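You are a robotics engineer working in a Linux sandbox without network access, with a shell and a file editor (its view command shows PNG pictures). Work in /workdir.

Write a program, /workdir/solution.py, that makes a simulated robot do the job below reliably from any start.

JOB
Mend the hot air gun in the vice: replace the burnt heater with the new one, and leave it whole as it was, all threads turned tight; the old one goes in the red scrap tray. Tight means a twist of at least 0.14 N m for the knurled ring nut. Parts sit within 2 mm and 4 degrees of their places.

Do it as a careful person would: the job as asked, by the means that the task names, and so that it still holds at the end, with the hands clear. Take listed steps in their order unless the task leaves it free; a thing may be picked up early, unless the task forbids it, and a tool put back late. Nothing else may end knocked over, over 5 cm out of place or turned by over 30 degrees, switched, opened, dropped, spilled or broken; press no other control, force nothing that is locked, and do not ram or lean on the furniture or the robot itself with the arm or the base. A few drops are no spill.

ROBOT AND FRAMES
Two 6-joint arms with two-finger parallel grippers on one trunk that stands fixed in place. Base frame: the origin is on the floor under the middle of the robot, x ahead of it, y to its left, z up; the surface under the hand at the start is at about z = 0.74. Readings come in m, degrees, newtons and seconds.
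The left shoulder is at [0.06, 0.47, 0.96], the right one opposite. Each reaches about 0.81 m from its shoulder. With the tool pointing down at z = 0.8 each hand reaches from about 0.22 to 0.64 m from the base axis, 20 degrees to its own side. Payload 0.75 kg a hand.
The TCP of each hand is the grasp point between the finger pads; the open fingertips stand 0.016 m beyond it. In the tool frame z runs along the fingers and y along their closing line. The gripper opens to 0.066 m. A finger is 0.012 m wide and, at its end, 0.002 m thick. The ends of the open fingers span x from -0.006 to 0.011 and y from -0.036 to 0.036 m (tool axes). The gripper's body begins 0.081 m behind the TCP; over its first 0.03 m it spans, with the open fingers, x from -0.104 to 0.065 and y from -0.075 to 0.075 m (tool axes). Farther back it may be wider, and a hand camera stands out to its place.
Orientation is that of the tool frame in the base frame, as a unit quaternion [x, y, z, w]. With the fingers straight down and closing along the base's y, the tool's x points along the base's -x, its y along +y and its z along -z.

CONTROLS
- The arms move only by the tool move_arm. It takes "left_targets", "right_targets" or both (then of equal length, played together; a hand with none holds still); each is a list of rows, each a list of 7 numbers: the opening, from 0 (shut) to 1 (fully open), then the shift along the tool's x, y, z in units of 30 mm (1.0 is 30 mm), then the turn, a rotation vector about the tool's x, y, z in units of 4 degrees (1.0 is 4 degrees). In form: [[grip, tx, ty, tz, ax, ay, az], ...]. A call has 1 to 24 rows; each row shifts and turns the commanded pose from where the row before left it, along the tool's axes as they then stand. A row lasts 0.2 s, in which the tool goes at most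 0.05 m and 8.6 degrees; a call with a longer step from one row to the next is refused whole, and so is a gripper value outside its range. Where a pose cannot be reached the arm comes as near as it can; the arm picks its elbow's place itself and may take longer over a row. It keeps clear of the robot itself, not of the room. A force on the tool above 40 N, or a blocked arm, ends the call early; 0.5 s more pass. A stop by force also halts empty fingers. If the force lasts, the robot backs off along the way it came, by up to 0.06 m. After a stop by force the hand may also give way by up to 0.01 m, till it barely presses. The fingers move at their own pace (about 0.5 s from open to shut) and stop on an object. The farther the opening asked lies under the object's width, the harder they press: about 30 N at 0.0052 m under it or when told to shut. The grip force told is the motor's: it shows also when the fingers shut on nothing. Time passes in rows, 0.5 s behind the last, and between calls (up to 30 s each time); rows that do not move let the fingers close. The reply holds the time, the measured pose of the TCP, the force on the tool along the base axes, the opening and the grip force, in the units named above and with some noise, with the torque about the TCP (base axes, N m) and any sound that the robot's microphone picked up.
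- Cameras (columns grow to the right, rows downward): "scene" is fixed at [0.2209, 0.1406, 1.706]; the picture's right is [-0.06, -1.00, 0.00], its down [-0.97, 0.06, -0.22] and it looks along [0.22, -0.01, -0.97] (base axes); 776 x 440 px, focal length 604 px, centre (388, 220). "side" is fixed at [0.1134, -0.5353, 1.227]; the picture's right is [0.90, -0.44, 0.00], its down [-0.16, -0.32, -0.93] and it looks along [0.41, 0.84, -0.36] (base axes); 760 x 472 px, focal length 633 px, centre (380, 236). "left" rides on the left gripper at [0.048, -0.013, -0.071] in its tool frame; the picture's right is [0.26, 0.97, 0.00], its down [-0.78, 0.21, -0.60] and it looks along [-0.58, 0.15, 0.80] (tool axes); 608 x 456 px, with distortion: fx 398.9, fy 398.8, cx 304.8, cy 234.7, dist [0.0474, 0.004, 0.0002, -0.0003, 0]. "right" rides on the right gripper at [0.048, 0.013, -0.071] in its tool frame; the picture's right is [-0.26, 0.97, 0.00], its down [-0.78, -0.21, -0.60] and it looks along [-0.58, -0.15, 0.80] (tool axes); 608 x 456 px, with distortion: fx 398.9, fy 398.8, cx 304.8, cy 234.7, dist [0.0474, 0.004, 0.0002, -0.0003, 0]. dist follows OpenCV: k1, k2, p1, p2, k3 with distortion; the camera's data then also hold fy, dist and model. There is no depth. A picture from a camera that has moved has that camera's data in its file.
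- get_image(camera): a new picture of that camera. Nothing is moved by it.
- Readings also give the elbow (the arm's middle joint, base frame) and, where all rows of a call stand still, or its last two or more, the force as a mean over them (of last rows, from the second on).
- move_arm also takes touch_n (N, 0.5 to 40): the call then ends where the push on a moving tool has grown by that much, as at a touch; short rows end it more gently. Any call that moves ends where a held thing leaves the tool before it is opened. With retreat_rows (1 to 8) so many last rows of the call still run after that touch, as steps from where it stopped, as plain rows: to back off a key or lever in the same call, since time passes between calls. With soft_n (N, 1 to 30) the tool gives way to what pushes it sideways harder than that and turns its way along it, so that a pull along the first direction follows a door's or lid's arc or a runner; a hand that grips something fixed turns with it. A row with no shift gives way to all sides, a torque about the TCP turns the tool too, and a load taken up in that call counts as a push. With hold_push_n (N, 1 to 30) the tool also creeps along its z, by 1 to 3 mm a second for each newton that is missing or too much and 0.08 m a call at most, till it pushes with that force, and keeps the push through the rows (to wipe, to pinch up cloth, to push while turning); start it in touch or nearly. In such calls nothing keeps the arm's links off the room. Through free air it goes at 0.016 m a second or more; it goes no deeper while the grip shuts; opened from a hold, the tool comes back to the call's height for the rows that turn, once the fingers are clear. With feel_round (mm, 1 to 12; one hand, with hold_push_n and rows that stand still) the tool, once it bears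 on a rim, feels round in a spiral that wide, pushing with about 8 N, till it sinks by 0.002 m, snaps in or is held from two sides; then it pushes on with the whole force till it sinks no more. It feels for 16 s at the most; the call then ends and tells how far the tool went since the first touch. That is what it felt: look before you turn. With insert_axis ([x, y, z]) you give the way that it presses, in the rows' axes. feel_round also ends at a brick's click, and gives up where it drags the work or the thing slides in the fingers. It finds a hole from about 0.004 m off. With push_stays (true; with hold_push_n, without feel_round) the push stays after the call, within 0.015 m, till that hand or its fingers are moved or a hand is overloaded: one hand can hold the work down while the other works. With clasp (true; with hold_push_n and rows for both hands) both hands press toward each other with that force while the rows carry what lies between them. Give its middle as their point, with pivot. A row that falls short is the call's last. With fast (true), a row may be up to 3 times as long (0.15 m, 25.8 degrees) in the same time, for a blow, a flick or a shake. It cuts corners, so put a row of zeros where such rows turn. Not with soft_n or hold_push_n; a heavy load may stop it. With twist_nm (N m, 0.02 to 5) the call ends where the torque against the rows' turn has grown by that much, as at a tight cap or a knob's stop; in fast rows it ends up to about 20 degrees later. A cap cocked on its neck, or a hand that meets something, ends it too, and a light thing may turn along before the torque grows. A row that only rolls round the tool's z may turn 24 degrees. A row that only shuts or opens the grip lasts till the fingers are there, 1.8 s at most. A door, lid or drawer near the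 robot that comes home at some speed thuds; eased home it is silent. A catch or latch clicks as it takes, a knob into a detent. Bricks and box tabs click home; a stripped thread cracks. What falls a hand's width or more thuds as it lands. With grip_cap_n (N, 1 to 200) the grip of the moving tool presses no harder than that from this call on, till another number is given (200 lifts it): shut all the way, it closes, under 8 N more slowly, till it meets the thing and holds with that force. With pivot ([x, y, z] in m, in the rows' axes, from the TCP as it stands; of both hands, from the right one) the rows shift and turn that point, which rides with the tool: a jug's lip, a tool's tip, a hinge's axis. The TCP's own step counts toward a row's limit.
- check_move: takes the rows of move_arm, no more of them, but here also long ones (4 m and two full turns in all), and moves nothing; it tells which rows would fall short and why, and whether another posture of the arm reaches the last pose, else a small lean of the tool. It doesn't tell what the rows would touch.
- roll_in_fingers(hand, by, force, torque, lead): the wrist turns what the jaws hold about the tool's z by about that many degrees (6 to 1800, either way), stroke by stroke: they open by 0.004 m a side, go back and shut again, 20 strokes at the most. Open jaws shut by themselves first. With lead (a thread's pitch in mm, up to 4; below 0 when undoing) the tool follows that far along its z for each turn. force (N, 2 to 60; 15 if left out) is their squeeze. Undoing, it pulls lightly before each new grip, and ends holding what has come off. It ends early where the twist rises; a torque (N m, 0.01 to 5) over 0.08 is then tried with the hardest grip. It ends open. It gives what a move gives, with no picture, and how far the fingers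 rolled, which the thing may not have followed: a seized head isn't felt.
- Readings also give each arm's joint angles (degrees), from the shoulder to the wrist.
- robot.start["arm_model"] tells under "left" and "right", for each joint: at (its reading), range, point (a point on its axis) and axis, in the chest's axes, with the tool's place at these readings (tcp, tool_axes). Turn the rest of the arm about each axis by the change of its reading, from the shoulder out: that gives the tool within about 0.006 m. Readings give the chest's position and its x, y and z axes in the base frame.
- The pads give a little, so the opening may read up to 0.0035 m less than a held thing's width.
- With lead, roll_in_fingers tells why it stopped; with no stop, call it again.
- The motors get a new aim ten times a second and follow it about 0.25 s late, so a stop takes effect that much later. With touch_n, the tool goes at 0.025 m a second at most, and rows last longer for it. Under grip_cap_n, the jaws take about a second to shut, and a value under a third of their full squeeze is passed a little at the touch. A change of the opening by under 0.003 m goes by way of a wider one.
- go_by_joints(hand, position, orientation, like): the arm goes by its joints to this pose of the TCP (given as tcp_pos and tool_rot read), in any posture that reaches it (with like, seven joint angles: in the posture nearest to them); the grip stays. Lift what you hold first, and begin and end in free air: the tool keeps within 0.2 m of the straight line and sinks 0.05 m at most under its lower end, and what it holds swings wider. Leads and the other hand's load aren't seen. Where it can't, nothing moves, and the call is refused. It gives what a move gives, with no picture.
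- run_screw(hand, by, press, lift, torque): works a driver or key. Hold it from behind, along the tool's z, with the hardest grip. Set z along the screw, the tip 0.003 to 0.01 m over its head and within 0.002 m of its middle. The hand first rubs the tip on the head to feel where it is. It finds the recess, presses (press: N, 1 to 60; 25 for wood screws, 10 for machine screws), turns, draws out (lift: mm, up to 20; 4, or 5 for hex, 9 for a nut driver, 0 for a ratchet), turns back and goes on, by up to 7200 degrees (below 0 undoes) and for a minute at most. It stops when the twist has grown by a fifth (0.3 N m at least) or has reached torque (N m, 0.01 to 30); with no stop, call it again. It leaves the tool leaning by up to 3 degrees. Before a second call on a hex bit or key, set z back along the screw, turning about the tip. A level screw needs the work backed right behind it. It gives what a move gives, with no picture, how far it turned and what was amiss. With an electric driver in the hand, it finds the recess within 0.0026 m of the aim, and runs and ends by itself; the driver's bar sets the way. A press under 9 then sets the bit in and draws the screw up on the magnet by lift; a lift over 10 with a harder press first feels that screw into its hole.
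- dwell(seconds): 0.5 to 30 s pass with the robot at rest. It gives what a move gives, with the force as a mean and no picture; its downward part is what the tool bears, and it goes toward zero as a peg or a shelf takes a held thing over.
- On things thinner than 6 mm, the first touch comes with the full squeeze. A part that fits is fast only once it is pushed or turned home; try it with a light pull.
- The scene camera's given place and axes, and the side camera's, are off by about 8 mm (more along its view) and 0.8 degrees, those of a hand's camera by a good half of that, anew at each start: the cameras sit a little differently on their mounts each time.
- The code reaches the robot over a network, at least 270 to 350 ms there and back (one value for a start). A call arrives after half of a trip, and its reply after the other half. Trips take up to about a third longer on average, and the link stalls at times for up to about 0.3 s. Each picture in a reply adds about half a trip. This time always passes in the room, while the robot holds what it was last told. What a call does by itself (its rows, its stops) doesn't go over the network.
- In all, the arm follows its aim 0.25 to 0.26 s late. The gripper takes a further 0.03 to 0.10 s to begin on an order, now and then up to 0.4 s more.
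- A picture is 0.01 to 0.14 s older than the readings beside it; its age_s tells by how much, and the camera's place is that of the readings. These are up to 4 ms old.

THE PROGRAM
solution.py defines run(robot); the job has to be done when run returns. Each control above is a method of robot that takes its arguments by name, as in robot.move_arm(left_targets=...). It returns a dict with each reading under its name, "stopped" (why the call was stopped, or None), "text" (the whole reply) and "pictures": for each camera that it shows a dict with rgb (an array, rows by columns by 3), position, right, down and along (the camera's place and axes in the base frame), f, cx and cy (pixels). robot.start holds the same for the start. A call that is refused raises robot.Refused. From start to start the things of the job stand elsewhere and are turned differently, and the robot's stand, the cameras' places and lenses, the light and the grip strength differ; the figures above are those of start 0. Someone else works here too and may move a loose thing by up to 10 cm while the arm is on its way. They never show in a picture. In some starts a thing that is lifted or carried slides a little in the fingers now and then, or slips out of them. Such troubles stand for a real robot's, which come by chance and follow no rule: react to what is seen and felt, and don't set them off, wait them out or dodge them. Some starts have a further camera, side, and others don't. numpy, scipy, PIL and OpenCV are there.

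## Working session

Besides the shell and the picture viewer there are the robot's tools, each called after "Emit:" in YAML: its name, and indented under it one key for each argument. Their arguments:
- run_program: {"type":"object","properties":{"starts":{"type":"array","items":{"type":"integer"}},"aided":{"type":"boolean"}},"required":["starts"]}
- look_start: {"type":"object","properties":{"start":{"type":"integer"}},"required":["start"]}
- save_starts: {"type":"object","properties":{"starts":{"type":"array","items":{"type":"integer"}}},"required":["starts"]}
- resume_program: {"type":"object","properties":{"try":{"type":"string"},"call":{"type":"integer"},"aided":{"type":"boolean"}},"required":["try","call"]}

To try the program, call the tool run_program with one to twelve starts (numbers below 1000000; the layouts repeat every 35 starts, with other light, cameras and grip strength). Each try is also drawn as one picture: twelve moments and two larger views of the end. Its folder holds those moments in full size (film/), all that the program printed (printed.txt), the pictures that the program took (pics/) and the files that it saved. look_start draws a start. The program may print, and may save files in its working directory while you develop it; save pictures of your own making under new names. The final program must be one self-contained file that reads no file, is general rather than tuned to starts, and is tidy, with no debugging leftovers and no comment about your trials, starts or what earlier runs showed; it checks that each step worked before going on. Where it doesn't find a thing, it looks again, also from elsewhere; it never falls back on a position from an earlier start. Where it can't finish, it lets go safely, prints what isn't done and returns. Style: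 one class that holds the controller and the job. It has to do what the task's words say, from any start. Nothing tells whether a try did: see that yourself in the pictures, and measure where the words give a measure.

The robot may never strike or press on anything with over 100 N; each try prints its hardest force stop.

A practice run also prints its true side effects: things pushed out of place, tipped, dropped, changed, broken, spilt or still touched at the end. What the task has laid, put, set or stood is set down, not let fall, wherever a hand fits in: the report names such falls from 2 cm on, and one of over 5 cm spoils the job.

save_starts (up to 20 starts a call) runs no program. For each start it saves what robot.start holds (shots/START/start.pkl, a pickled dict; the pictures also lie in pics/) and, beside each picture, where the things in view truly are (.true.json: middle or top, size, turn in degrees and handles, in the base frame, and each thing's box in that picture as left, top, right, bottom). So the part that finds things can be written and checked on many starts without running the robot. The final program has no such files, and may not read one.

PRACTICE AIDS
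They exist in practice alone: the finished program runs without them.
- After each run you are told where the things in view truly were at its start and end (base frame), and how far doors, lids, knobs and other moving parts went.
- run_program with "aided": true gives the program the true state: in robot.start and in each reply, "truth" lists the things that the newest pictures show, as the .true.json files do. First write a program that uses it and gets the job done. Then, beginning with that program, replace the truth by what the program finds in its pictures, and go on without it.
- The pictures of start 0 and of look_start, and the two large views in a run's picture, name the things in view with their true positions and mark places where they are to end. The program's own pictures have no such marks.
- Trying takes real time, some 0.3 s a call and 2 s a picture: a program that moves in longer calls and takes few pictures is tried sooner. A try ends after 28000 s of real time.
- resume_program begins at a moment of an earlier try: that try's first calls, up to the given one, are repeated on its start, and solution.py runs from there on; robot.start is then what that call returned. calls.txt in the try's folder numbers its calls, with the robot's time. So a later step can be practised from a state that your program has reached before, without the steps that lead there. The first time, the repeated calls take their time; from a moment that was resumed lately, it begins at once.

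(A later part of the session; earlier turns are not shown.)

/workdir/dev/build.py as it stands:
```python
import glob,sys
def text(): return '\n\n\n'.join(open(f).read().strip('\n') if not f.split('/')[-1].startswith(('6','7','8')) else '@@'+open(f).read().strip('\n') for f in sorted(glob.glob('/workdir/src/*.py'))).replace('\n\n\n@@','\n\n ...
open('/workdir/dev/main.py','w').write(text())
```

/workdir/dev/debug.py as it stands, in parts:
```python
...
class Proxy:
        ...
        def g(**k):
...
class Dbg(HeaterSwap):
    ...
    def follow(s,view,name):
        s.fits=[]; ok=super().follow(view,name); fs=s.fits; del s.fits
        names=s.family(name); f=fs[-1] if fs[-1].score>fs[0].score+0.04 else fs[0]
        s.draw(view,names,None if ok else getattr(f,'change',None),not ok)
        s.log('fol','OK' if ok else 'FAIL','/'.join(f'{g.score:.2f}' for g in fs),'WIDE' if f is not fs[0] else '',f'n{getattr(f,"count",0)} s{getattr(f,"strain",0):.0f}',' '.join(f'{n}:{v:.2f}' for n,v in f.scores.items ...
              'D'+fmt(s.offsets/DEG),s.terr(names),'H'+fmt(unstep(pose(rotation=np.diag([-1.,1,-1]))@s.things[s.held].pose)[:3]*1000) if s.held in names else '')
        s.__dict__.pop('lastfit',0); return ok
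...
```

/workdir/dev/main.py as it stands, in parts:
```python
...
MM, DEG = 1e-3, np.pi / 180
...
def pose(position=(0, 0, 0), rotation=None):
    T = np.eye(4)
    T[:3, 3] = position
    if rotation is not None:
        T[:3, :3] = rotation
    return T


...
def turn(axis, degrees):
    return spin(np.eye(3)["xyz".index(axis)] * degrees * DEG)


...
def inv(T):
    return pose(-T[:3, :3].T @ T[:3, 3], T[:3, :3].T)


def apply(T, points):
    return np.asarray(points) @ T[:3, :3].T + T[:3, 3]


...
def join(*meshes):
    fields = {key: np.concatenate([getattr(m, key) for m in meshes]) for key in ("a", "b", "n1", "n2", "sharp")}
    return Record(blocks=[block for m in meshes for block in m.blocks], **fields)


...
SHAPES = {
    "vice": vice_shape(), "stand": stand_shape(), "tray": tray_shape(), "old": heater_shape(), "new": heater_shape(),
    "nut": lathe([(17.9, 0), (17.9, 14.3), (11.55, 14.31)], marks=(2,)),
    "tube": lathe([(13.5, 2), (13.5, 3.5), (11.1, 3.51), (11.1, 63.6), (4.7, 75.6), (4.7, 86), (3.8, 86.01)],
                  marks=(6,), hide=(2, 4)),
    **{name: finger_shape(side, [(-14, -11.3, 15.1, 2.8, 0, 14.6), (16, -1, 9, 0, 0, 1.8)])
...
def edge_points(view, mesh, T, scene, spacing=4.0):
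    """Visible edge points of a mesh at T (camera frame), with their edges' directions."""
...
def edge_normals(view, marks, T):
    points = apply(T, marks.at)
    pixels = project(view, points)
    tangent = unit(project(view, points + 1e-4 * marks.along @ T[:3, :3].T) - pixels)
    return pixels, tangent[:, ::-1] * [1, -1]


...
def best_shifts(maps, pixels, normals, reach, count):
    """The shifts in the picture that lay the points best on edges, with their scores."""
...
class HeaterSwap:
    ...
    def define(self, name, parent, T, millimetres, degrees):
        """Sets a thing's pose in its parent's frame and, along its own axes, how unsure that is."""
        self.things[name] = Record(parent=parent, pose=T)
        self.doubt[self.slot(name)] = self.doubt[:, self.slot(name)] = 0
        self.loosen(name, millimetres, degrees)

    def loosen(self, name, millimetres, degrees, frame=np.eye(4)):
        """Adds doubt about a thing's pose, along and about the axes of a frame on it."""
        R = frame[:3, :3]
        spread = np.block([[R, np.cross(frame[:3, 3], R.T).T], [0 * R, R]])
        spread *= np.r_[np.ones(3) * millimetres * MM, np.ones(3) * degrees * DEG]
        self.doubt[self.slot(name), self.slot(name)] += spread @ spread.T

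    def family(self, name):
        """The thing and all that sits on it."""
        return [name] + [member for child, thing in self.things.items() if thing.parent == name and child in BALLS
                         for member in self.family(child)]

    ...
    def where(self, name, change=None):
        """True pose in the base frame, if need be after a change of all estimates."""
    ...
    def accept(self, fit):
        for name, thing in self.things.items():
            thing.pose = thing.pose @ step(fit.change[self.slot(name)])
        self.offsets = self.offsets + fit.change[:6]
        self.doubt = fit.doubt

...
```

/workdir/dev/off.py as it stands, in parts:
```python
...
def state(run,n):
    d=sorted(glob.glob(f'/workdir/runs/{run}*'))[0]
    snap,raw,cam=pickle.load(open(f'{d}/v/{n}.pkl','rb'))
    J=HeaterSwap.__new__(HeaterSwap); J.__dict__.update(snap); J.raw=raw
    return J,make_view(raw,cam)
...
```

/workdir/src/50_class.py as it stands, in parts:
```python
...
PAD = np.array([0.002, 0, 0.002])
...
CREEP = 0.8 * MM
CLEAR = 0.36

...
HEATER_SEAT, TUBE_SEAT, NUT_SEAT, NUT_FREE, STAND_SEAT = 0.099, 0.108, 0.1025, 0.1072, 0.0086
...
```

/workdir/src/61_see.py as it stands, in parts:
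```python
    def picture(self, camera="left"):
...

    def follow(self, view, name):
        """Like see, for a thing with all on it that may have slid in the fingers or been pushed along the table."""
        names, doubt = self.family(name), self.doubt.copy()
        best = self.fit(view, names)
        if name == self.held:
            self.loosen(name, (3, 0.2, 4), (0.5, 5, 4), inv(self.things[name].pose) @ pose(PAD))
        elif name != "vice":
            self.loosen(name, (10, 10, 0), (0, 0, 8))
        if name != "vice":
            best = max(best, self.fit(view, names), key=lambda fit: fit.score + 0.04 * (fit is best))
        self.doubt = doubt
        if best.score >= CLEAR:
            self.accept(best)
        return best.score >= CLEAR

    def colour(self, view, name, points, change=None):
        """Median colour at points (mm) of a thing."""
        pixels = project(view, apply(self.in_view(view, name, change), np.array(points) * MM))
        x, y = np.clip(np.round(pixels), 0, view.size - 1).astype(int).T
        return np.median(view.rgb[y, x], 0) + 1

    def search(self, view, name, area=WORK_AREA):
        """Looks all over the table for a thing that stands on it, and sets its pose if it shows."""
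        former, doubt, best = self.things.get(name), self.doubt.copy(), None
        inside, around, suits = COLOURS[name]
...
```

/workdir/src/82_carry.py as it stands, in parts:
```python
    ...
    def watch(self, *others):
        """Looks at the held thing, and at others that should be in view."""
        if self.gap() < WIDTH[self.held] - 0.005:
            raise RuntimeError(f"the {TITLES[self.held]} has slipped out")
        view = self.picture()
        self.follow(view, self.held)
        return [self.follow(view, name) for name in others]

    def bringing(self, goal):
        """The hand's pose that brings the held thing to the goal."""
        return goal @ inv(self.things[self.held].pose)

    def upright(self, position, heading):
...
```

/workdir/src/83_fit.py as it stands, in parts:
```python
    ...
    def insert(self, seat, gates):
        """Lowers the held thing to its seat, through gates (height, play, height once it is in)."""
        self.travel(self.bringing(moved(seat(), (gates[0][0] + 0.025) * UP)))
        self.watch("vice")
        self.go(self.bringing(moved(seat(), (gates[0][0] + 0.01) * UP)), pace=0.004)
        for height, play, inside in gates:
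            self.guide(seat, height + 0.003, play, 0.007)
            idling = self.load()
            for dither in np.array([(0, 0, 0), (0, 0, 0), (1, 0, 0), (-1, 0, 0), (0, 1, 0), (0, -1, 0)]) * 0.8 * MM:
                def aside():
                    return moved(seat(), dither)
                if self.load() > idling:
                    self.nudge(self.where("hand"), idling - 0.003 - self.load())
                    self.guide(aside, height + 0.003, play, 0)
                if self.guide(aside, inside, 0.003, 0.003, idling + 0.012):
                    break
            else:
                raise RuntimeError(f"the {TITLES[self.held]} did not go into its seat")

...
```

View /workdir/pics/z.png

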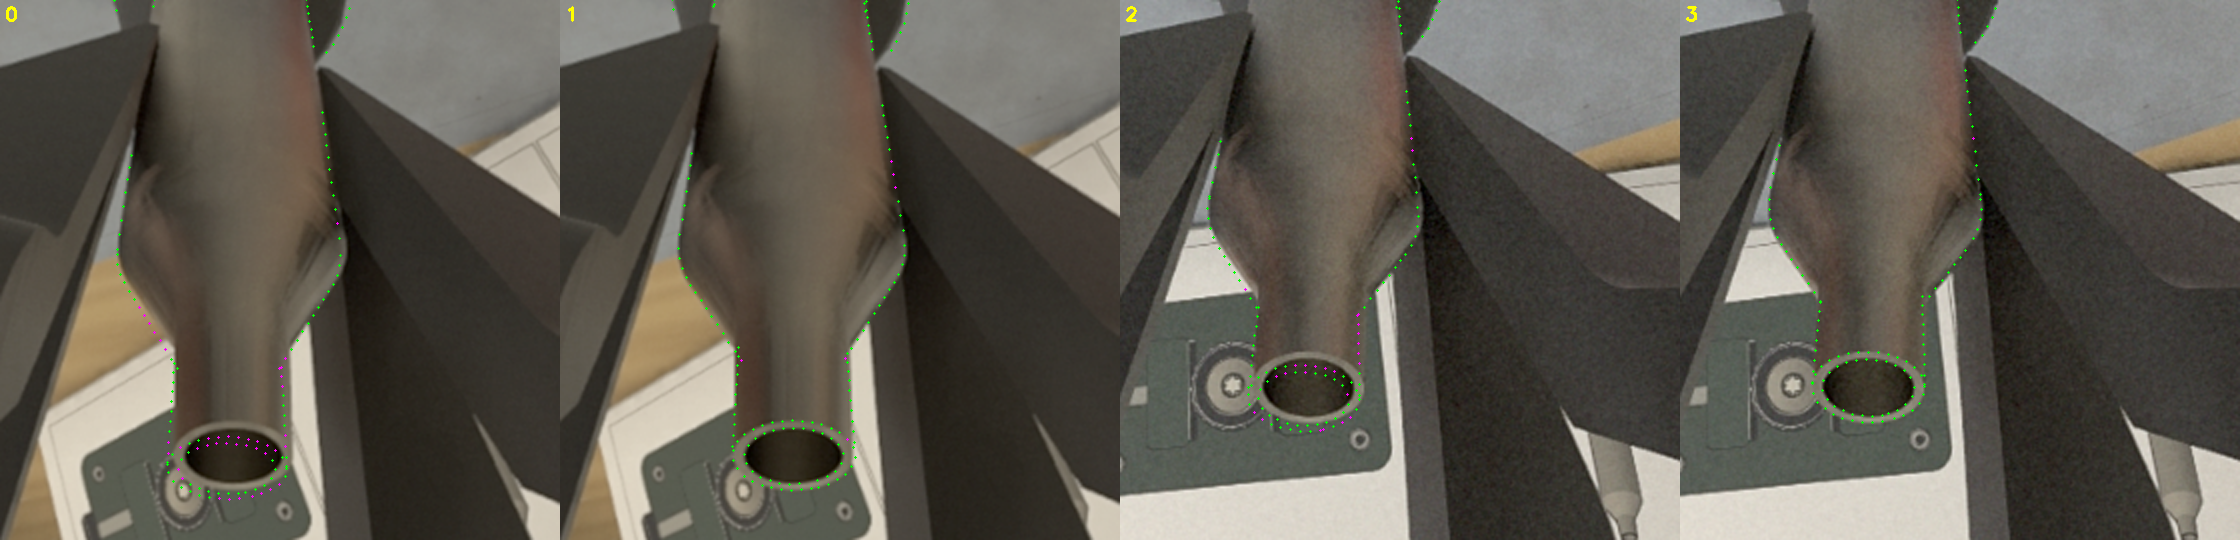

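```bash
cd /workdir; for s in 0 4 8 14 17 24; do grep -E ' see .* vice:' runs/021_start$s/log.txt | awk '{print $4}' | sort -n | awk '{a[NR]=$1} END{print a[1],a[2],a[3],a[int(NR/10)],a[int(NR/2)],a[NR]}'; done; grep -h "finger a" runs/021_*/log.txt | awk '{printf "%s ",$4}'
python3 - <<'E'
def sub(p,a,b,n=1):
    p='/workdir/src/'+p; s=open(p).read(); assert a in s,(p,a); open(p,'w').write(s.replace(a,b))
sub('50_class.py','CLEAR = 0.36','CLEAR, SHARP = 0.5, 0.62')
p='/workdir/src/61_see.py'; s=open(p).read(); a=s.index('    def follow'); b=s.index('    def colour')
s=s[:a]+'''    def follow(self, view, name):
        """Like see, for a thing with all on it that may have slid in the fingers or been pushed along the table."""
        names, thing, doubt = self.family(name), self.things[name], self.doubt.copy()
        best, start = self.fit(view, names), thing.pose
        merit, chosen = best.score + 0.03, start
        if name == self.held:
            self.loosen(name, (2, 0.2, 3), (0.5, 4, 3), inv(start) @ pose(PAD))
            slides = [pose((0, 0, slide * MM)) for slide in (0, -4, -8, -12, 4)]
        else:
            self.loosen(name, (10, 10, 0), (0, 0, 8))
            slides = [np.eye(4)] * (name != "vice")
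        for slide in slides:
            thing.pose = start @ slide
            fit = self.fit(view, names)
            if fit.score > merit:
                best, merit, chosen = fit, fit.score, thing.pose
            if best.score > SHARP:
                break
        thing.pose, self.doubt = chosen if best.score >= CLEAR else start, doubt
        if best.score >= CLEAR:
            self.accept(best)
        return best.score >= CLEAR

'''+s[b:]
open(p,'w').write(s)
sub('83_fit.py','play, 0.007)','play, 0.005)')
sub('82_carry.py','''        view = self.picture()
        self.follow(view, self.held)
''','''        view = self.picture()
        if self.held == "tube":
            *aside, height = apply(inv(self.where("vice")), self.where("tube")[:3, 3])
            if np.hypot(*aside) < 0.005:
                self.define("nut", "tube", pose((0, 0, max(NUT_FREE - height, NUT_SEAT - TUBE_SEAT))),
                            (0.4, 0.4, 1.5 if height < TUBE_SEAT + 0.007 else 0.4), 0.5)
        self.follow(view, self.held)
''')
p='/workdir/dev/debug.py'; s=open(p).read()
s=s.replace("f=fs[-1] if fs[-1].score>fs[0].score+0.04 else fs[0]","f=max(fs,key=lambda g:g.score+0.03*(g is fs[0]))")
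open(p,'w').write(s)
E
python3 dev/build.py; cat > /tmp/f3.py <<'E'
import sys,time; sys.path.insert(0,'/workdir/dev')
from off import *
rng=np.random.default_rng(0)
for run,ns in (('021_start0',(57,74,97,182)),('021_start8',(57,73,101,164)),('021_start24',(58,75,95,158))):
  o=[]
  for n in ns:
    J,v=state(run,n); J.follow(v,J.held); ref=J.things[J.held].pose
    for dz,dx,a in ((3,0,0),(6,0,0),(10,0,0),(0,0,8),(4,2,-5),(0,4,0)):
        J,v=state(run,n); th=J.things[J.held]; th.pose=pose(PAD)@pose((dx*MM,0,0),turn('y',a))@pose(-PAD)@th.pose@pose((0,0,dz*MM))
        ok=J.follow(v,J.held); o.append(f"{'' if ok else 'F'}{np.linalg.norm((th.pose-ref)[:3,3])*1000:.1f}")
    o.append('|')
  print(run,' '.join(o))
E
python3 /tmp/f3.py
```

```text
0.62 0.67 0.69 0.70 0.73 0.78
0.69 0.69 0.69 0.71 0.73 0.77
0.71 0.72 0.72 0.73 0.75 0.78
0.67 0.68 0.68 0.69 0.76 0.77
0.71 0.73 0.74 0.71 0.75 0.76
0.65 0.69 0.70 0.72 0.75 0.76
0.73 0.79 0.80 0.72 0.76 0.79 0.71 0.75 0.78 0.72 0.78 0.80 0.73 0.78 0.80 0.73 0.78 0.80 021_start0 0.5 0.5 0.3 5.3 0.5 1.7 | 0.9 0.1 0.5 9.3 4.2 0.2 | 0.8 1.9 1.8 2.5 5.5 0.7 | 0.5 0.0 0.0 2.9 2.3 0.5 |
021_start8 0.2 0.1 0.1 5.0 0.3 1.4 | 0.1 0.4 0.1 7.7 4.3 0.0 | 0.8 0.3 0.2 5.1 4.4 0.7 | 0.0 0.0 0.0 2.0 3.1 0.1 |
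021_start24 0.1 0.2 0.2 2.3 0.2 0.1 | 1.0 0.1 0.1 8.0 3.8 0.2 | 1.4 0.4 0.4 F7.2 4.2 0.7 | 0.1 0.1 0.3 0.9 1.0 0.1 |
```

```bash
cd /workdir; python3 - <<'E'
p='/workdir/src/61_see.py'; s=open(p).read(); a=s.index('    def follow'); b=s.index('    def colour')
s=s[:a]+'''    def slips(self, view):
        """The poses that best suit the picture, of those that the held thing takes by sliding and swivelling."""
        T, options = self.things[self.held].pose, []
        eye = inv(self.things["left"].pose)
        for slide, swivel in ((slide, swivel) for slide in range(-15, 7, 3) for swivel in range(-15, 16, 3)):
            slipped = pose(PAD, turn("y", swivel)) @ pose(-PAD) @ T @ pose((0, 0, slide * MM))
            shape, seen = SHAPES[self.held], eye @ slipped
            marks = edge_points(view, shape, seen, [(shape, seen)])
            if len(marks.at) > 15:
                options.append((best_shifts(view.maps, *edge_normals(view, marks, seen), 10, 1)[0][1], slipped))
        return [slipped for _, slipped in sorted(options, key=lambda option: -option[0])[:5]]

    def follow(self, view, name):
        """Like see, for a thing with all on it that may have slid in the fingers or been pushed along the table."""
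        names, thing, doubt = self.family(name), self.things[name], self.doubt.copy()
        start = thing.pose
        options = [(self.fit(view, names), start, 0.03)]
        if name == self.held:
            self.loosen(name, (2, 0.2, 2), (0.5, 3, 3), inv(start) @ pose(PAD))
        else:
            self.loosen(name, (10, 10, 0), (0, 0, 8))
        if name != "vice":
            options.append((self.fit(view, names), start, 0))
        if name == self.held and options[0][0].score < SHARP:
            for thing.pose in self.slips(view):
                options.append((self.fit(view, names), thing.pose, -0.01))
        best, chosen, _ = max(options, key=lambda option: option[0].score + option[2])
        thing.pose, self.doubt = chosen if best.score >= CLEAR else start, doubt
        if best.score >= CLEAR:
            self.accept(best)
        return best.score >= CLEAR

'''+s[b:]
open(p,'w').write(s)
E
python3 dev/build.py; cat > /tmp/f3.py <<'E'
import sys,time; sys.path.insert(0,'/workdir/dev')
from off import *
class K(HeaterSwap):
    def fit(s,*a,**k):
        f=super().fit(*a,**k); s.fs.append(f.score); return f
for run,ns in (('021_start0',(57,74,97,134,182)),('021_start8',(57,73,101,164)),('021_start24',(58,75,95,120,158))):
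  for n in ns:
    o=[]; t=time.time()
    J,v=state(run,n); J.__class__=K; J.fs=[]; J.follow(v,J.held); ref=J.things[J.held].pose; o.append(f'{J.held} {max(J.fs):.2f}:')
    for dz,dx,a in ((2,0,0),(6,0,0),(10,0,0),(0,0,3),(0,0,8),(4,2,-5),(0,4,0)):
        J,v=state(run,n); J.__class__=K; J.fs=[]; th=J.things[J.held]; th.pose=pose(PAD)@pose((dx*MM,0,0),turn('y',a))@pose(-PAD)@th.pose@pose((0,0,dz*MM))
        ok=J.follow(v,J.held); o.append(f"{'' if ok else 'F'}{np.linalg.norm((th.pose-ref)[:3,3])*1000:.1f}({J.fs[0]:.2f},{max(J.fs):.2f})")
    print(run[4:],n,' '.join(o),f'{(time.time()-t)/8:.1f}s')
E
python3 /tmp/f3.py
```

```text
start0 57 tube 0.71: 0.3(0.52,0.71) 0.4(0.43,0.71) 0.5(0.36,0.71) 0.6(0.50,0.71) 0.6(0.33,0.71) 0.4(0.46,0.71) 1.2(0.52,0.58) 1.9s
start0 74 old 0.71: 0.5(0.69,0.70) 0.8(0.52,0.71) 0.6(0.42,0.70) 3.6(0.64,0.64) 0.7(0.56,0.71) 0.6(0.55,0.71) 0.1(0.64,0.69) 1.0s
start0 97 new 0.65: 0.5(0.64,0.65) 0.2(0.45,0.65) 0.1(0.45,0.65) 0.2(0.60,0.65) 0.1(0.49,0.65) 0.3(0.57,0.65) 0.7(0.59,0.61) 1.2s
start0 134 new 0.66: 0.4(0.45,0.67) 0.4(0.37,0.66) 0.3(0.40,0.67) 0.4(0.54,0.66) 0.4(0.49,0.66) 0.3(0.38,0.66) 0.3(0.38,0.66) 1.2s
start0 182 tube 0.71: 0.2(0.69,0.70) 0.1(0.45,0.71) 0.2(0.40,0.71) 0.3(0.69,0.71) 0.1(0.43,0.71) 0.1(0.44,0.70) 0.0(0.60,0.70) 1.7s
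start8 57 tube 0.73: 0.3(0.72,0.72) 0.2(0.49,0.73) 0.1(0.49,0.73) 0.2(0.56,0.73) 0.2(0.43,0.72) 0.1(0.56,0.73) 0.2(0.47,0.72) 1.8s
start8 73 old 0.72: 0.5(0.71,0.72) 0.2(0.56,0.72) 0.1(0.51,0.72) 3.9(0.62,0.64) 0.2(0.55,0.71) 0.3(0.59,0.72) 0.0(0.62,0.71) 1.0s
start8 101 new 0.69: 0.6(0.69,0.69) 0.1(0.55,0.69) 0.2(0.47,0.68) 0.5(0.68,0.69) 0.1(0.55,0.69) 0.1(0.54,0.69) 0.7(0.67,0.68) 0.9s
start8 164 tube 0.71: 0.1(0.47,0.71) 0.0(0.45,0.72) 0.0(0.45,0.72) 0.0(0.46,0.71) 0.0(0.36,0.71) 0.1(0.43,0.71) 0.1(0.41,0.70) 1.7s
start24 58 tube 0.70: 0.4(0.68,0.69) 0.2(0.46,0.70) 0.1(0.38,0.70) 0.2(0.48,0.70) 0.2(0.40,0.70) 0.2(0.52,0.70) 0.1(0.66,0.69) 1.5s
start24 75 old 0.68: 0.6(0.67,0.68) 0.7(0.46,0.67) 0.5(0.42,0.68) 0.7(0.61,0.67) 0.7(0.50,0.67) 0.3(0.45,0.67) 0.2(0.61,0.67) 1.1s
start24 95 new 0.69: 0.9(0.66,0.68) 0.2(0.50,0.68) 0.3(0.46,0.69) 0.5(0.67,0.68) 0.1(0.49,0.69) 4.2(0.63,0.66) 0.2(0.65,0.68) 0.8s
start24 120 new 0.61: 0.1(0.45,0.62) 0.1(0.34,0.61) 0.1(0.41,0.61) 0.1(0.45,0.62) 0.1(0.39,0.62) 1.9(0.37,0.60) 0.8(0.40,0.58) 1.0s
start24 158 tube 0.70: 0.1(0.44,0.70) 0.0(0.41,0.71) 0.1(0.32,0.71) 0.2(0.39,0.70) 0.1(0.31,0.71) 0.1(0.39,0.70) 0.1(0.29,0.70) 1.8s
```

```bash
cd /workdir; sed -i 's/CLEAR, SHARP = 0.5, 0.62/CLEAR, SHARP = 0.5, 0.67/' src/50_class.py; python3 dev/build.py
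```

```text
(no output)
```

Emit:
run_program:
  starts: [17,14,1,2,3,5,6,7]
  aided: true

```text
start 17: the program ran to its end; ended at 516 s after 239 calls; force stops 0; side effects: none; picture: runs/022_start17/film.png
truly, at the start (base frame, m): steel heater tube middle [0.455, 0.105, 0.891], turned -90.0 degrees; new heater middle [0.56, -0.063, 0.782], turned -77.0 degrees; knurled ring nut middle [0.455, 0.105, 0.85], turned -90.0 degrees; scrap top [0.465, 0.275, 0.744], turned -87.0 degrees; earpiece middle [0.373, -0.163, 0.754], turned -95.0 degrees; wide camera middle [0.433, -0.163, 0.755], turned -98.0 degrees; main camera middle [0.373, -0.225, 0.755], turned -84.0 degrees; main board middle [0.433, -0.221, 0.754], turned -87.0 degrees; main board cover middle [0.505, -0.195, 0.752], turned -93.0 degrees; small parts board middle [0.445, -0.225, 0.746], turned -90.0 degrees; heater stand middle [0.56, -0.063, 0.753], turned -77.0 degrees; front camera middle [0.373, -0.283, 0.754], turned -86.0 degrees; copper shield can middle [0.433, -0.283, 0.752], turned -94.0 degrees; red scrap tray middle [0.465, 0.275, 0.754], turned -87.0 degrees
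truly, at the end (base frame, m): steel heater tube middle [0.454, 0.105, 0.891], turned -88.0 degrees; new heater middle [0.455, 0.105, 0.871], turned -88.0 degrees; knurled ring nut middle [0.455, 0.105, 0.85], turned 101.0 degrees; burnt heater middle [0.461, 0.268, 0.753], turned -177.0 degrees; scrap top [0.465, 0.275, 0.744], turned -87.0 degrees; front camera middle [0.373, -0.283, 0.754], turned -86.0 degrees; main camera middle [0.373, -0.225, 0.755], turned -84.0 degrees; copper shield can middle [0.433, -0.283, 0.752], turned -94.0 degrees; red scrap tray middle [0.465, 0.275, 0.754], turned -87.0 degrees; main board middle [0.433, -0.221, 0.754], turned -87.0 degrees; earpiece middle [0.373, -0.163, 0.754], turned -95.0 degrees; empty phone frame middle [0.465, -0.45, 0.754], turned -90.0 degrees; small parts board middle [0.445, -0.225, 0.746], turned -90.0 degrees; vibration motor middle [0.505, -0.275, 0.754], turned -90.0 degrees; wide camera middle [0.433, -0.163, 0.755], turned -98.0 degrees; main board cover middle [0.505, -0.195, 0.752], turned -93.0 degrees
Done.

start 14: the program ran to its end; ended at 522 s after 238 calls; force stops 0; side effects: none; picture: runs/022_start14/film.png
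truly, at the start (base frame, m): steel heater tube middle [0.505, 0.105, 0.891], turned -90.0 degrees; new heater middle [0.477, -0.049, 0.782], turned -89.0 degrees; knurled ring nut middle [0.505, 0.105, 0.85], turned -90.0 degrees; scrap top [0.515, 0.275, 0.744], turned -87.0 degrees; earpiece middle [0.423, -0.163, 0.754], turned -95.0 degrees; main camera middle [0.423, -0.225, 0.755], turned -84.0 degrees; wide camera middle [0.483, -0.163, 0.755], turned -98.0 degrees; heater stand middle [0.477, -0.049, 0.753], turned -89.0 degrees; main board middle [0.483, -0.221, 0.754], turned -87.0 degrees; front camera middle [0.423, -0.283, 0.754], turned -86.0 degrees; small parts board middle [0.495, -0.225, 0.746], turned -90.0 degrees; main board cover middle [0.555, -0.195, 0.752], turned -93.0 degrees; vibration motor middle [0.555, -0.275, 0.754], turned -90.0 degrees
truly, at the end (base frame, m): steel heater tube middle [0.504, 0.105, 0.891], turned -88.0 degrees; new heater middle [0.505, 0.105, 0.871], turned -92.0 degrees; knurled ring nut middle [0.505, 0.105, 0.85], turned 97.0 degrees; burnt heater middle [0.509, 0.271, 0.753], turned -177.0 degrees; scrap top [0.516, 0.275, 0.744], turned -87.0 degrees; front camera middle [0.423, -0.283, 0.754], turned -86.0 degrees; main camera middle [0.423, -0.225, 0.755], turned -84.0 degrees; red scrap tray middle [0.516, 0.275, 0.754], turned -87.0 degrees; copper shield can middle [0.483, -0.283, 0.752], turned -94.0 degrees; earpiece middle [0.423, -0.163, 0.754], turned -95.0 degrees; main board middle [0.483, -0.221, 0.754], turned -87.0 degrees; empty phone frame middle [0.515, -0.45, 0.754], turned -90.0 degrees; small parts board middle [0.495, -0.225, 0.746], turned -90.0 degrees; wide camera middle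 [0.483, -0.163, 0.755], turned -98.0 degrees; vibration motor middle [0.555, -0.275, 0.754], turned -90.0 degrees; main board cover middle [0.555, -0.195, 0.752], turned -93.0 degrees
Done.

start 1: the program ran to its end; ended at 560 s after 254 calls; force stops 0; side effects: none; picture: runs/022_start1/film.png
truly, at the start (base frame, m): steel heater tube middle [0.505, 0.155, 0.891], turned -90.0 degrees; new heater middle [0.46, -0.002, 0.782], turned -75.0 degrees; knurled ring nut middle [0.505, 0.155, 0.85], turned -90.0 degrees; scrap top [0.515, 0.325, 0.744], turned -87.0 degrees; earpiece middle [0.423, -0.113, 0.754], turned -95.0 degrees; main camera middle [0.423, -0.175, 0.755], turned -84.0 degrees; wide camera middle [0.483, -0.113, 0.755], turned -98.0 degrees; heater stand middle [0.46, -0.002, 0.753], turned -75.0 degrees; main board middle [0.483, -0.171, 0.754], turned -87.0 degrees; front camera middle [0.423, -0.233, 0.754], turned -86.0 degrees; small parts board middle [0.495, -0.175, 0.746], turned -90.0 degrees; red scrap tray middle [0.515, 0.325, 0.754], turned -87.0 degrees; copper shield can middle [0.483, -0.233, 0.752], turned -94.0 degrees; main board cover middle [0.555, -0.145, 0.752], turned -93.0 degrees; vibration motor middle [0.555, -0.225, 0.754], turned -90.0 degrees
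truly, at the end (base frame, m): steel heater tube middle [0.505, 0.154, 0.891], turned -88.0 degrees; new heater middle [0.505, 0.155, 0.871], turned -92.0 degrees; knurled ring nut middle [0.505, 0.155, 0.85], turned 108.0 degrees; burnt heater middle [0.51, 0.317, 0.753], turned -177.0 degrees; scrap top [0.516, 0.325, 0.744], turned -87.0 degrees; red scrap tray middle [0.516, 0.325, 0.754], turned -87.0 degrees; main camera middle [0.423, -0.175, 0.755], turned -84.0 degrees; copper shield can middle [0.483, -0.233, 0.752], turned -94.0 degrees; empty phone frame middle [0.515, -0.4, 0.754], turned -90.0 degrees; main board middle [0.483, -0.171, 0.754], turned -87.0 degrees; earpiece middle [0.423, -0.113, 0.754], turned -95.0 degrees; small parts board middle [0.495, -0.175, 0.746], turned -90.0 degrees; vibration motor middle [0.555, -0.225, 0.754], turned -90.0 degrees; wide camera middle [0.483, -0.113, 0.755], turned -98.0 degrees
Done.

start 2: the program ran to its end; ended at 624 s after 295 calls; force stops 0; side effects: none; picture: runs/022_start2/film.png
truly, at the start (base frame, m): steel heater tube middle [0.405, 0.155, 0.891], turned -90.0 degrees; new heater middle [0.412, 0.004, 0.782], turned -90.0 degrees; knurled ring nut middle [0.405, 0.155, 0.85], turned -90.0 degrees; scrap top [0.415, 0.325, 0.744], turned -87.0 degrees; earpiece middle [0.323, -0.113, 0.754], turned -95.0 degrees; wide camera middle [0.383, -0.113, 0.755], turned -98.0 degrees; heater stand middle [0.412, 0.004, 0.753], turned -90.0 degrees; main camera middle [0.323, -0.175, 0.755], turned -84.0 degrees; main board middle [0.383, -0.171, 0.754], turned -87.0 degrees; red scrap tray middle [0.415, 0.325, 0.754], turned -87.0 degrees; small parts board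 middle [0.395, -0.175, 0.746], turned -90.0 degrees; main board cover middle [0.455, -0.145, 0.752], turned -93.0 degrees; front camera middle [0.323, -0.233, 0.754], turned -86.0 degrees; copper shield can middle [0.383, -0.233, 0.752], turned -94.0 degrees; hot air gun leaflet middle [0.637, 0.051, 0.873], turned -97.0 degrees
truly, at the end (base frame, m): steel heater tube middle [0.405, 0.156, 0.891], turned -86.0 degrees; new heater middle [0.405, 0.155, 0.871], turned -90.0 degrees; knurled ring nut middle [0.405, 0.155, 0.85], turned 98.0 degrees; burnt heater middle [0.413, 0.32, 0.753], turned -176.0 degrees; scrap top [0.416, 0.325, 0.744], turned -87.0 degrees; red scrap tray middle [0.416, 0.325, 0.754], turned -87.0 degrees; front camera middle [0.323, -0.233, 0.754], turned -86.0 degrees; empty phone frame middle [0.415, -0.4, 0.754], turned -90.0 degrees; copper shield can middle [0.383, -0.233, 0.752], turned -94.0 degrees; main camera middle [0.323, -0.175, 0.755], turned -84.0 degrees; main board middle [0.383, -0.171, 0.754], turned -87.0 degrees; vibration motor middle [0.455, -0.225, 0.754], turned -90.0 degrees; small parts board middle [0.395, -0.175, 0.746], turned -90.0 degrees; earpiece middle [0.323, -0.113, 0.754], turned -95.0 degrees; wide camera middle [0.383, -0.113, 0.755], turned -98.0 degrees; main board cover middle [0.455, -0.145, 0.752], turned -93.0 degrees
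Done.

start 3: the program ran to its end; ended at 502 s after 240 calls; force stops 0; side effects: none; picture: runs/022_start3/film.png
truly, at the start (base frame, m): steel heater tube middle [0.455, 0.105, 0.891], turned -90.0 degrees; new heater middle [0.446, -0.063, 0.782], turned -89.0 degrees; knurled ring nut middle [0.455, 0.105, 0.85], turned -90.0 degrees; scrap top [0.465, 0.275, 0.744], turned -87.0 degrees; earpiece middle [0.373, -0.163, 0.754], turned -95.0 degrees; main camera middle [0.373, -0.225, 0.755], turned -84.0 degrees; wide camera middle [0.433, -0.163, 0.755], turned -98.0 degrees; heater stand middle [0.446, -0.063, 0.753], turned -89.0 degrees; main board middle [0.433, -0.221, 0.754], turned -87.0 degrees; red scrap tray middle [0.465, 0.275, 0.754], turned -87.0 degrees; front camera middle [0.373, -0.283, 0.754], turned -86.0 degrees; small parts board middle [0.445, -0.225, 0.746], turned -90.0 degrees; main board cover middle [0.505, -0.195, 0.752], turned -93.0 degrees; copper shield can middle [0.433, -0.283, 0.752], turned -94.0 degrees; vibration motor middle [0.505, -0.275, 0.754], turned -90.0 degrees
truly, at the end (base frame, m): steel heater tube middle [0.455, 0.105, 0.891], turned -89.0 degrees; new heater middle [0.455, 0.105, 0.871], turned -90.0 degrees; knurled ring nut middle [0.455, 0.105, 0.85], turned 103.0 degrees; burnt heater middle [0.461, 0.268, 0.753], turned -177.0 degrees; scrap top [0.465, 0.275, 0.744], turned -87.0 degrees; front camera middle [0.373, -0.283, 0.754], turned -86.0 degrees; main camera middle [0.373, -0.225, 0.755], turned -84.0 degrees; red scrap tray middle [0.465, 0.275, 0.754], turned -87.0 degrees; copper shield can middle [0.433, -0.283, 0.752], turned -94.0 degrees; main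 board middle [0.433, -0.221, 0.754], turned -87.0 degrees; earpiece middle [0.373, -0.163, 0.754], turned -95.0 degrees; empty phone frame middle [0.465, -0.45, 0.754], turned -90.0 degrees; small parts board middle [0.445, -0.225, 0.746], turned -90.0 degrees; wide camera middle [0.433, -0.163, 0.755], turned -98.0 degrees; vibration motor middle [0.505, -0.275, 0.754], turned -90.0 degrees; main board cover middle [0.505, -0.195, 0.752], turned -93.0 degrees
Done.

start 5: the program ran to its end; ended at 2772 s after 1308 calls; force stops 0; side effects: none; picture: runs/022_start5/film.png
truly, at the start (base frame, m): steel heater tube middle [0.505, 0.155, 0.891], turned -90.0 degrees; new heater middle [0.47, 0.02, 0.782], turned -115.0 degrees; knurled ring nut middle [0.505, 0.155, 0.85], turned -90.0 degrees; scrap top [0.515, 0.325, 0.744], turned -87.0 degrees; earpiece middle [0.423, -0.113, 0.754], turned -95.0 degrees; heater stand middle [0.47, 0.02, 0.753], turned -115.0 degrees; main camera middle [0.423, -0.175, 0.755], turned -84.0 degrees; wide camera middle [0.483, -0.113, 0.755], turned -98.0 degrees; red scrap tray middle [0.515, 0.325, 0.754], turned -87.0 degrees; main board middle [0.483, -0.171, 0.754], turned -87.0 degrees; small parts board middle [0.495, -0.175, 0.746], turned -90.0 degrees; copper shield can middle [0.483, -0.233, 0.752], turned -94.0 degrees; main board cover middle [0.555, -0.145, 0.752], turned -93.0 degrees; vibration motor middle [0.555, -0.225, 0.754], turned -90.0 degrees
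truly, at the end (base frame, m): steel heater tube middle [0.395, 0.256, 0.783], turned -78.0 degrees; new heater middle [0.368, 0.239, 0.749], turned -110.0 degrees; knurled ring nut middle [0.395, 0.257, 0.747], turned 117.0 degrees; burnt heater middle [0.506, 0.319, 0.753], turned -176.0 degrees; scrap top [0.515, 0.325, 0.744], turned -87.0 degrees; front camera middle [0.423, -0.233, 0.754], turned -86.0 degrees; red scrap tray middle [0.515, 0.325, 0.754], turned -87.0 degrees; main camera middle [0.423, -0.175, 0.755], turned -84.0 degrees; copper shield can middle [0.483, -0.233, 0.752], turned -94.0 degrees; empty phone frame middle [0.515, -0.4, 0.754], turned -90.0 degrees; main board middle [0.483, -0.171, 0.754], turned -87.0 degrees; earpiece middle [0.423, -0.113, 0.754], turned -95.0 degrees; small parts board middle [0.495, -0.175, 0.746], turned -90.0 degrees; vibration motor middle [0.555, -0.225, 0.754], turned -90.0 degrees; wide camera middle [0.483, -0.113, 0.755], turned -98.0 degrees
Trouble: the new heater did not go into its seat
Trouble: the new heater did not go into its seat
Trouble: the new heater did not go into its seat
Trouble: the new heater did not go into its seat
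Trouble: the new heater did not go into its seat
Trouble: the new heater did not go into its seat
Trouble: the new heater did not go into its seat
Not done.

start 6: the program ran to its end; ended at 516 s after 242 calls; force stops 0; side effects: none; picture: runs/022_start6/film.png
truly, at the start (base frame, m): steel heater tube middle [0.405, 0.155, 0.891], turned -90.0 degrees; new heater middle [0.382, -0.013, 0.782], turned -71.0 degrees; knurled ring nut middle [0.405, 0.155, 0.85], turned -90.0 degrees; scrap top [0.415, 0.325, 0.744], turned -87.0 degrees; earpiece middle [0.323, -0.113, 0.754], turned -95.0 degrees; heater stand middle [0.382, -0.013, 0.753], turned -71.0 degrees; wide camera middle [0.383, -0.113, 0.755], turned -98.0 degrees; main camera middle [0.323, -0.175, 0.755], turned -84.0 degrees; main board middle [0.383, -0.171, 0.754], turned -87.0 degrees; small parts board middle [0.395, -0.175, 0.746], turned -90.0 degrees; main board cover middle [0.455, -0.145, 0.752], turned -93.0 degrees; front camera middle [0.323, -0.233, 0.754], turned -86.0 degrees; copper shield can middle [0.383, -0.233, 0.752], turned -94.0 degrees; vibration motor middle [0.455, -0.225, 0.754], turned -90.0 degrees; red scrap tray middle [0.415, 0.325, 0.754], turned -87.0 degrees
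truly, at the end (base frame, m): steel heater tube middle [0.405, 0.155, 0.891], turned -88.0 degrees; new heater middle [0.405, 0.155, 0.871], turned -90.0 degrees; knurled ring nut middle [0.405, 0.155, 0.85], turned 51.0 degrees; burnt heater middle [0.41, 0.32, 0.753], turned -177.0 degrees; scrap top [0.415, 0.325, 0.744], turned -87.0 degrees; red scrap tray middle [0.415, 0.325, 0.754], turned -87.0 degrees; front camera middle [0.323, -0.233, 0.754], turned -86.0 degrees; empty phone frame middle [0.415, -0.4, 0.754], turned -90.0 degrees; copper shield can middle [0.383, -0.233, 0.752], turned -94.0 degrees; main camera middle [0.323, -0.175, 0.755], turned -84.0 degrees; main board middle [0.383, -0.171, 0.754], turned -87.0 degrees; vibration motor middle [0.455, -0.225, 0.754], turned -90.0 degrees; small parts board middle [0.395, -0.175, 0.746], turned -90.0 degrees; earpiece middle [0.323, -0.113, 0.754], turned -95.0 degrees; wide camera middle [0.383, -0.113, 0.755], turned -98.0 degrees; main board cover middle [0.455, -0.145, 0.752], turned -93.0 degrees
Done.

start 7: the program ran to its end; ended at 596 s after 271 calls; force stops 0; side effects: none; picture: runs/022_start7/film.png
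truly, at the start (base frame, m): steel heater tube middle [0.455, 0.105, 0.891], turned -90.0 degrees; new heater middle [0.415, -0.047, 0.782], turned -103.0 degrees; knurled ring nut middle [0.455, 0.105, 0.85], turned -90.0 degrees; scrap top [0.465, 0.275, 0.744], turned -87.0 degrees; heater stand middle [0.415, -0.047, 0.753], turned -103.0 degrees; earpiece middle [0.373, -0.163, 0.754], turned -95.0 degrees; wide camera middle [0.433, -0.163, 0.755], turned -98.0 degrees; main camera middle [0.373, -0.225, 0.755], turned -84.0 degrees; main board middle [0.433, -0.221, 0.754], turned -87.0 degrees; main board cover middle [0.505, -0.195, 0.752], turned -93.0 degrees; small parts board middle [0.445, -0.225, 0.746], turned -90.0 degrees; red scrap tray middle [0.465, 0.275, 0.754], turned -87.0 degrees; front camera middle [0.373, -0.283, 0.754], turned -86.0 degrees; copper shield can middle [0.433, -0.283, 0.752], turned -94.0 degrees; hot air gun leaflet middle [0.691, 0.015, 0.873], turned -89.0 degrees; vibration motor middle [0.505, -0.275, 0.754], turned -90.0 degrees
truly, at the end (base frame, m): steel heater tube middle [0.455, 0.105, 0.891], turned -89.0 degrees; new heater middle [0.455, 0.105, 0.871], turned -92.0 degrees; knurled ring nut middle [0.455, 0.105, 0.85], turned 41.0 degrees; burnt heater middle [0.46, 0.268, 0.753], turned -177.0 degrees; scrap top [0.465, 0.275, 0.744], turned -87.0 degrees; front camera middle [0.373, -0.283, 0.754], turned -86.0 degrees; red scrap tray middle [0.465, 0.275, 0.754], turned -87.0 degrees; main camera middle [0.373, -0.225, 0.755], turned -84.0 degrees; copper shield can middle [0.433, -0.283, 0.752], turned -94.0 degrees; main board middle [0.433, -0.221, 0.754], turned -87.0 degrees; earpiece middle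 [0.373, -0.163, 0.754], turned -95.0 degrees; empty phone frame middle [0.465, -0.45, 0.754], turned -90.0 degrees; small parts board middle [0.445, -0.225, 0.746], turned -90.0 degrees; vibration motor middle [0.505, -0.275, 0.754], turned -90.0 degrees; wide camera middle [0.433, -0.163, 0.755], turned -98.0 degrees; main board cover middle [0.505, -0.195, 0.752], turned -93.0 degrees
Done.
```

```bash
cd /workdir; for s in 17 14 1 2 3 5 6 7; do echo -n "$s: "; grep -E '=====' runs/022_start$s/log.txt | awk '{printf "%s:%s ",substr($3,1,6),$1}'; echo; grep -E 'FAIL|TROUBLE|press' runs/022_start$s/log.txt | cut -c1-140 | head -5; done; for s in 6 7 1; do echo; grep -E 'roll -3 |stopped' runs/022_start$s/log.txt | awk '/stopped/{printf "STOP "} /roll/{printf "%s:%s ",$4,$6}'; done; grep -h stopped runs/022_start6/log.txt | head -1 | cut -c1-250
```

```text
17: survey:0 undo_n:13 park_t:47 scrap_:63 fit_ne:82 refit_:128 tighte:187 end:237 end:239 
103 fol FAIL 0.00  n0 s0  D[-0.1 -0.0 -0.2 1.5 -2.8 -3.2]  
105 fol FAIL 0.00  n0 s0  D[-0.1 -0.0 -0.2 1.5 -2.8 -3.2]  
107 fol FAIL 0.00  n0 s0  D[-0.1 -0.0 -0.2 1.5 -2.8 -3.2]  
109 fol FAIL 0.00  n0 s0  D[-0.1 -0.0 -0.2 1.5 -2.8 -3.2]  
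111 fol FAIL 0.00  n0 s0  D[-0.1 -0.0 -0.2 1.5 -2.8 -3.2]  
14: survey:0 undo_n:13 park_t:48 scrap_:66 fit_ne:89 refit_:134 tighte:193 end:236 end:238 
131   press [(9, 4.2), (12, 3.7), (0, 1.3)] [0.2 0.2 -2.2] True
191   press [(10, 10.3), (0, 2.3)] [0.1 0.1 0.0] True
1: survey:0 undo_n:13 park_t:48 scrap_:69 fit_ne:87 refit_:132 tighte:196 end:252 end:254 
129   press [(7, 3.2), (0, 0.5)] [0.0 0.1 -3.2] True
194   press [(10, 8.3), (0, 2.1)] [0.2 -1.3 0.7] True
2: survey:0 undo_n:13 park_t:48 scrap_:67 fit_ne:87 refit_:159 tighte:234 end:293 end:295 
156   press [(7, 9.9), (0, -1.0)] [-0.5 -0.3 -2.3] True
232   press [(10, 12.2), (0, 3.6)] [-0.1 -0.6 -0.1] True
3: survey:0 undo_n:13 park_t:47 scrap_:64 fit_ne:83 refit_:123 tighte:193 end:238 end:240 
120   press [(9, 2.9), (12, 4.7), (15, 5.1), (18, 8.1), (0, -2.2)] [-0.0 -0.6 -3.8] True
191   press [(9, 2.4), (1, -0.7)] [-0.6 -0.3 0.2] True
5: survey:0 undo_n:13 park_t:48 scrap_:65 fit_ne:85 fit_ne:230 fit_ne:384 fit_ne:534 fit_ne:718 fit_ne:918 fit_ne:1112 fit_ne:1306 fit_ne:1308 
229 TROUBLE RuntimeError: the new heater did not go into its seat
383 TROUBLE RuntimeError: the new heater did not go into its seat
533 TROUBLE RuntimeError: the new heater did not go into its seat
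717 TROUBLE RuntimeError: the new heater did not go into its seat
917 TROUBLE RuntimeError: the new heater did not go into its seat
6: survey:0 undo_n:13 park_t:46 scrap_:61 fit_ne:81 refit_:123 tighte:189 end:240 end:242 
120   press [(7, 3.7), (0, -2.4)] [0.3 -0.2 -3.3] True
187   press [(9, 8.0), (0, 1.3)] [0.2 0.2 -0.3] True
7: survey:0 undo_n:13 park_t:50 scrap_:68 fit_ne:92 refit_:136 tighte:204 end:269 end:271 
133   press [(6, 1.0), (0, -1.0)] [0.7 -0.4 -3.8] True
202   press [(8, 3.2), (0, 1.2)] [1.6 -1.3 -1.6] True

STOP w1.2:0.16 w-1.7:0.17 w-4.6:0.2 w-7.7:0.28 w-10.7:0.2 w-13.5:0.26 w-15.4:0.55 
STOP w-23.4:0.18 w-26.3:0.25 w-29.3:0.27 w-32.1:0.31 w-35.5:0.28 w-37.4:0.52 
STOP w73.4:0.21 w70.4:0.24 w67.7:0.26 w64.5:0.29 w61.7:0.26 w59.0:0.39 228   !! stopped in row 21 (left hand): the torque grew by the amount asked; the commanded pose is now the measured one []
```

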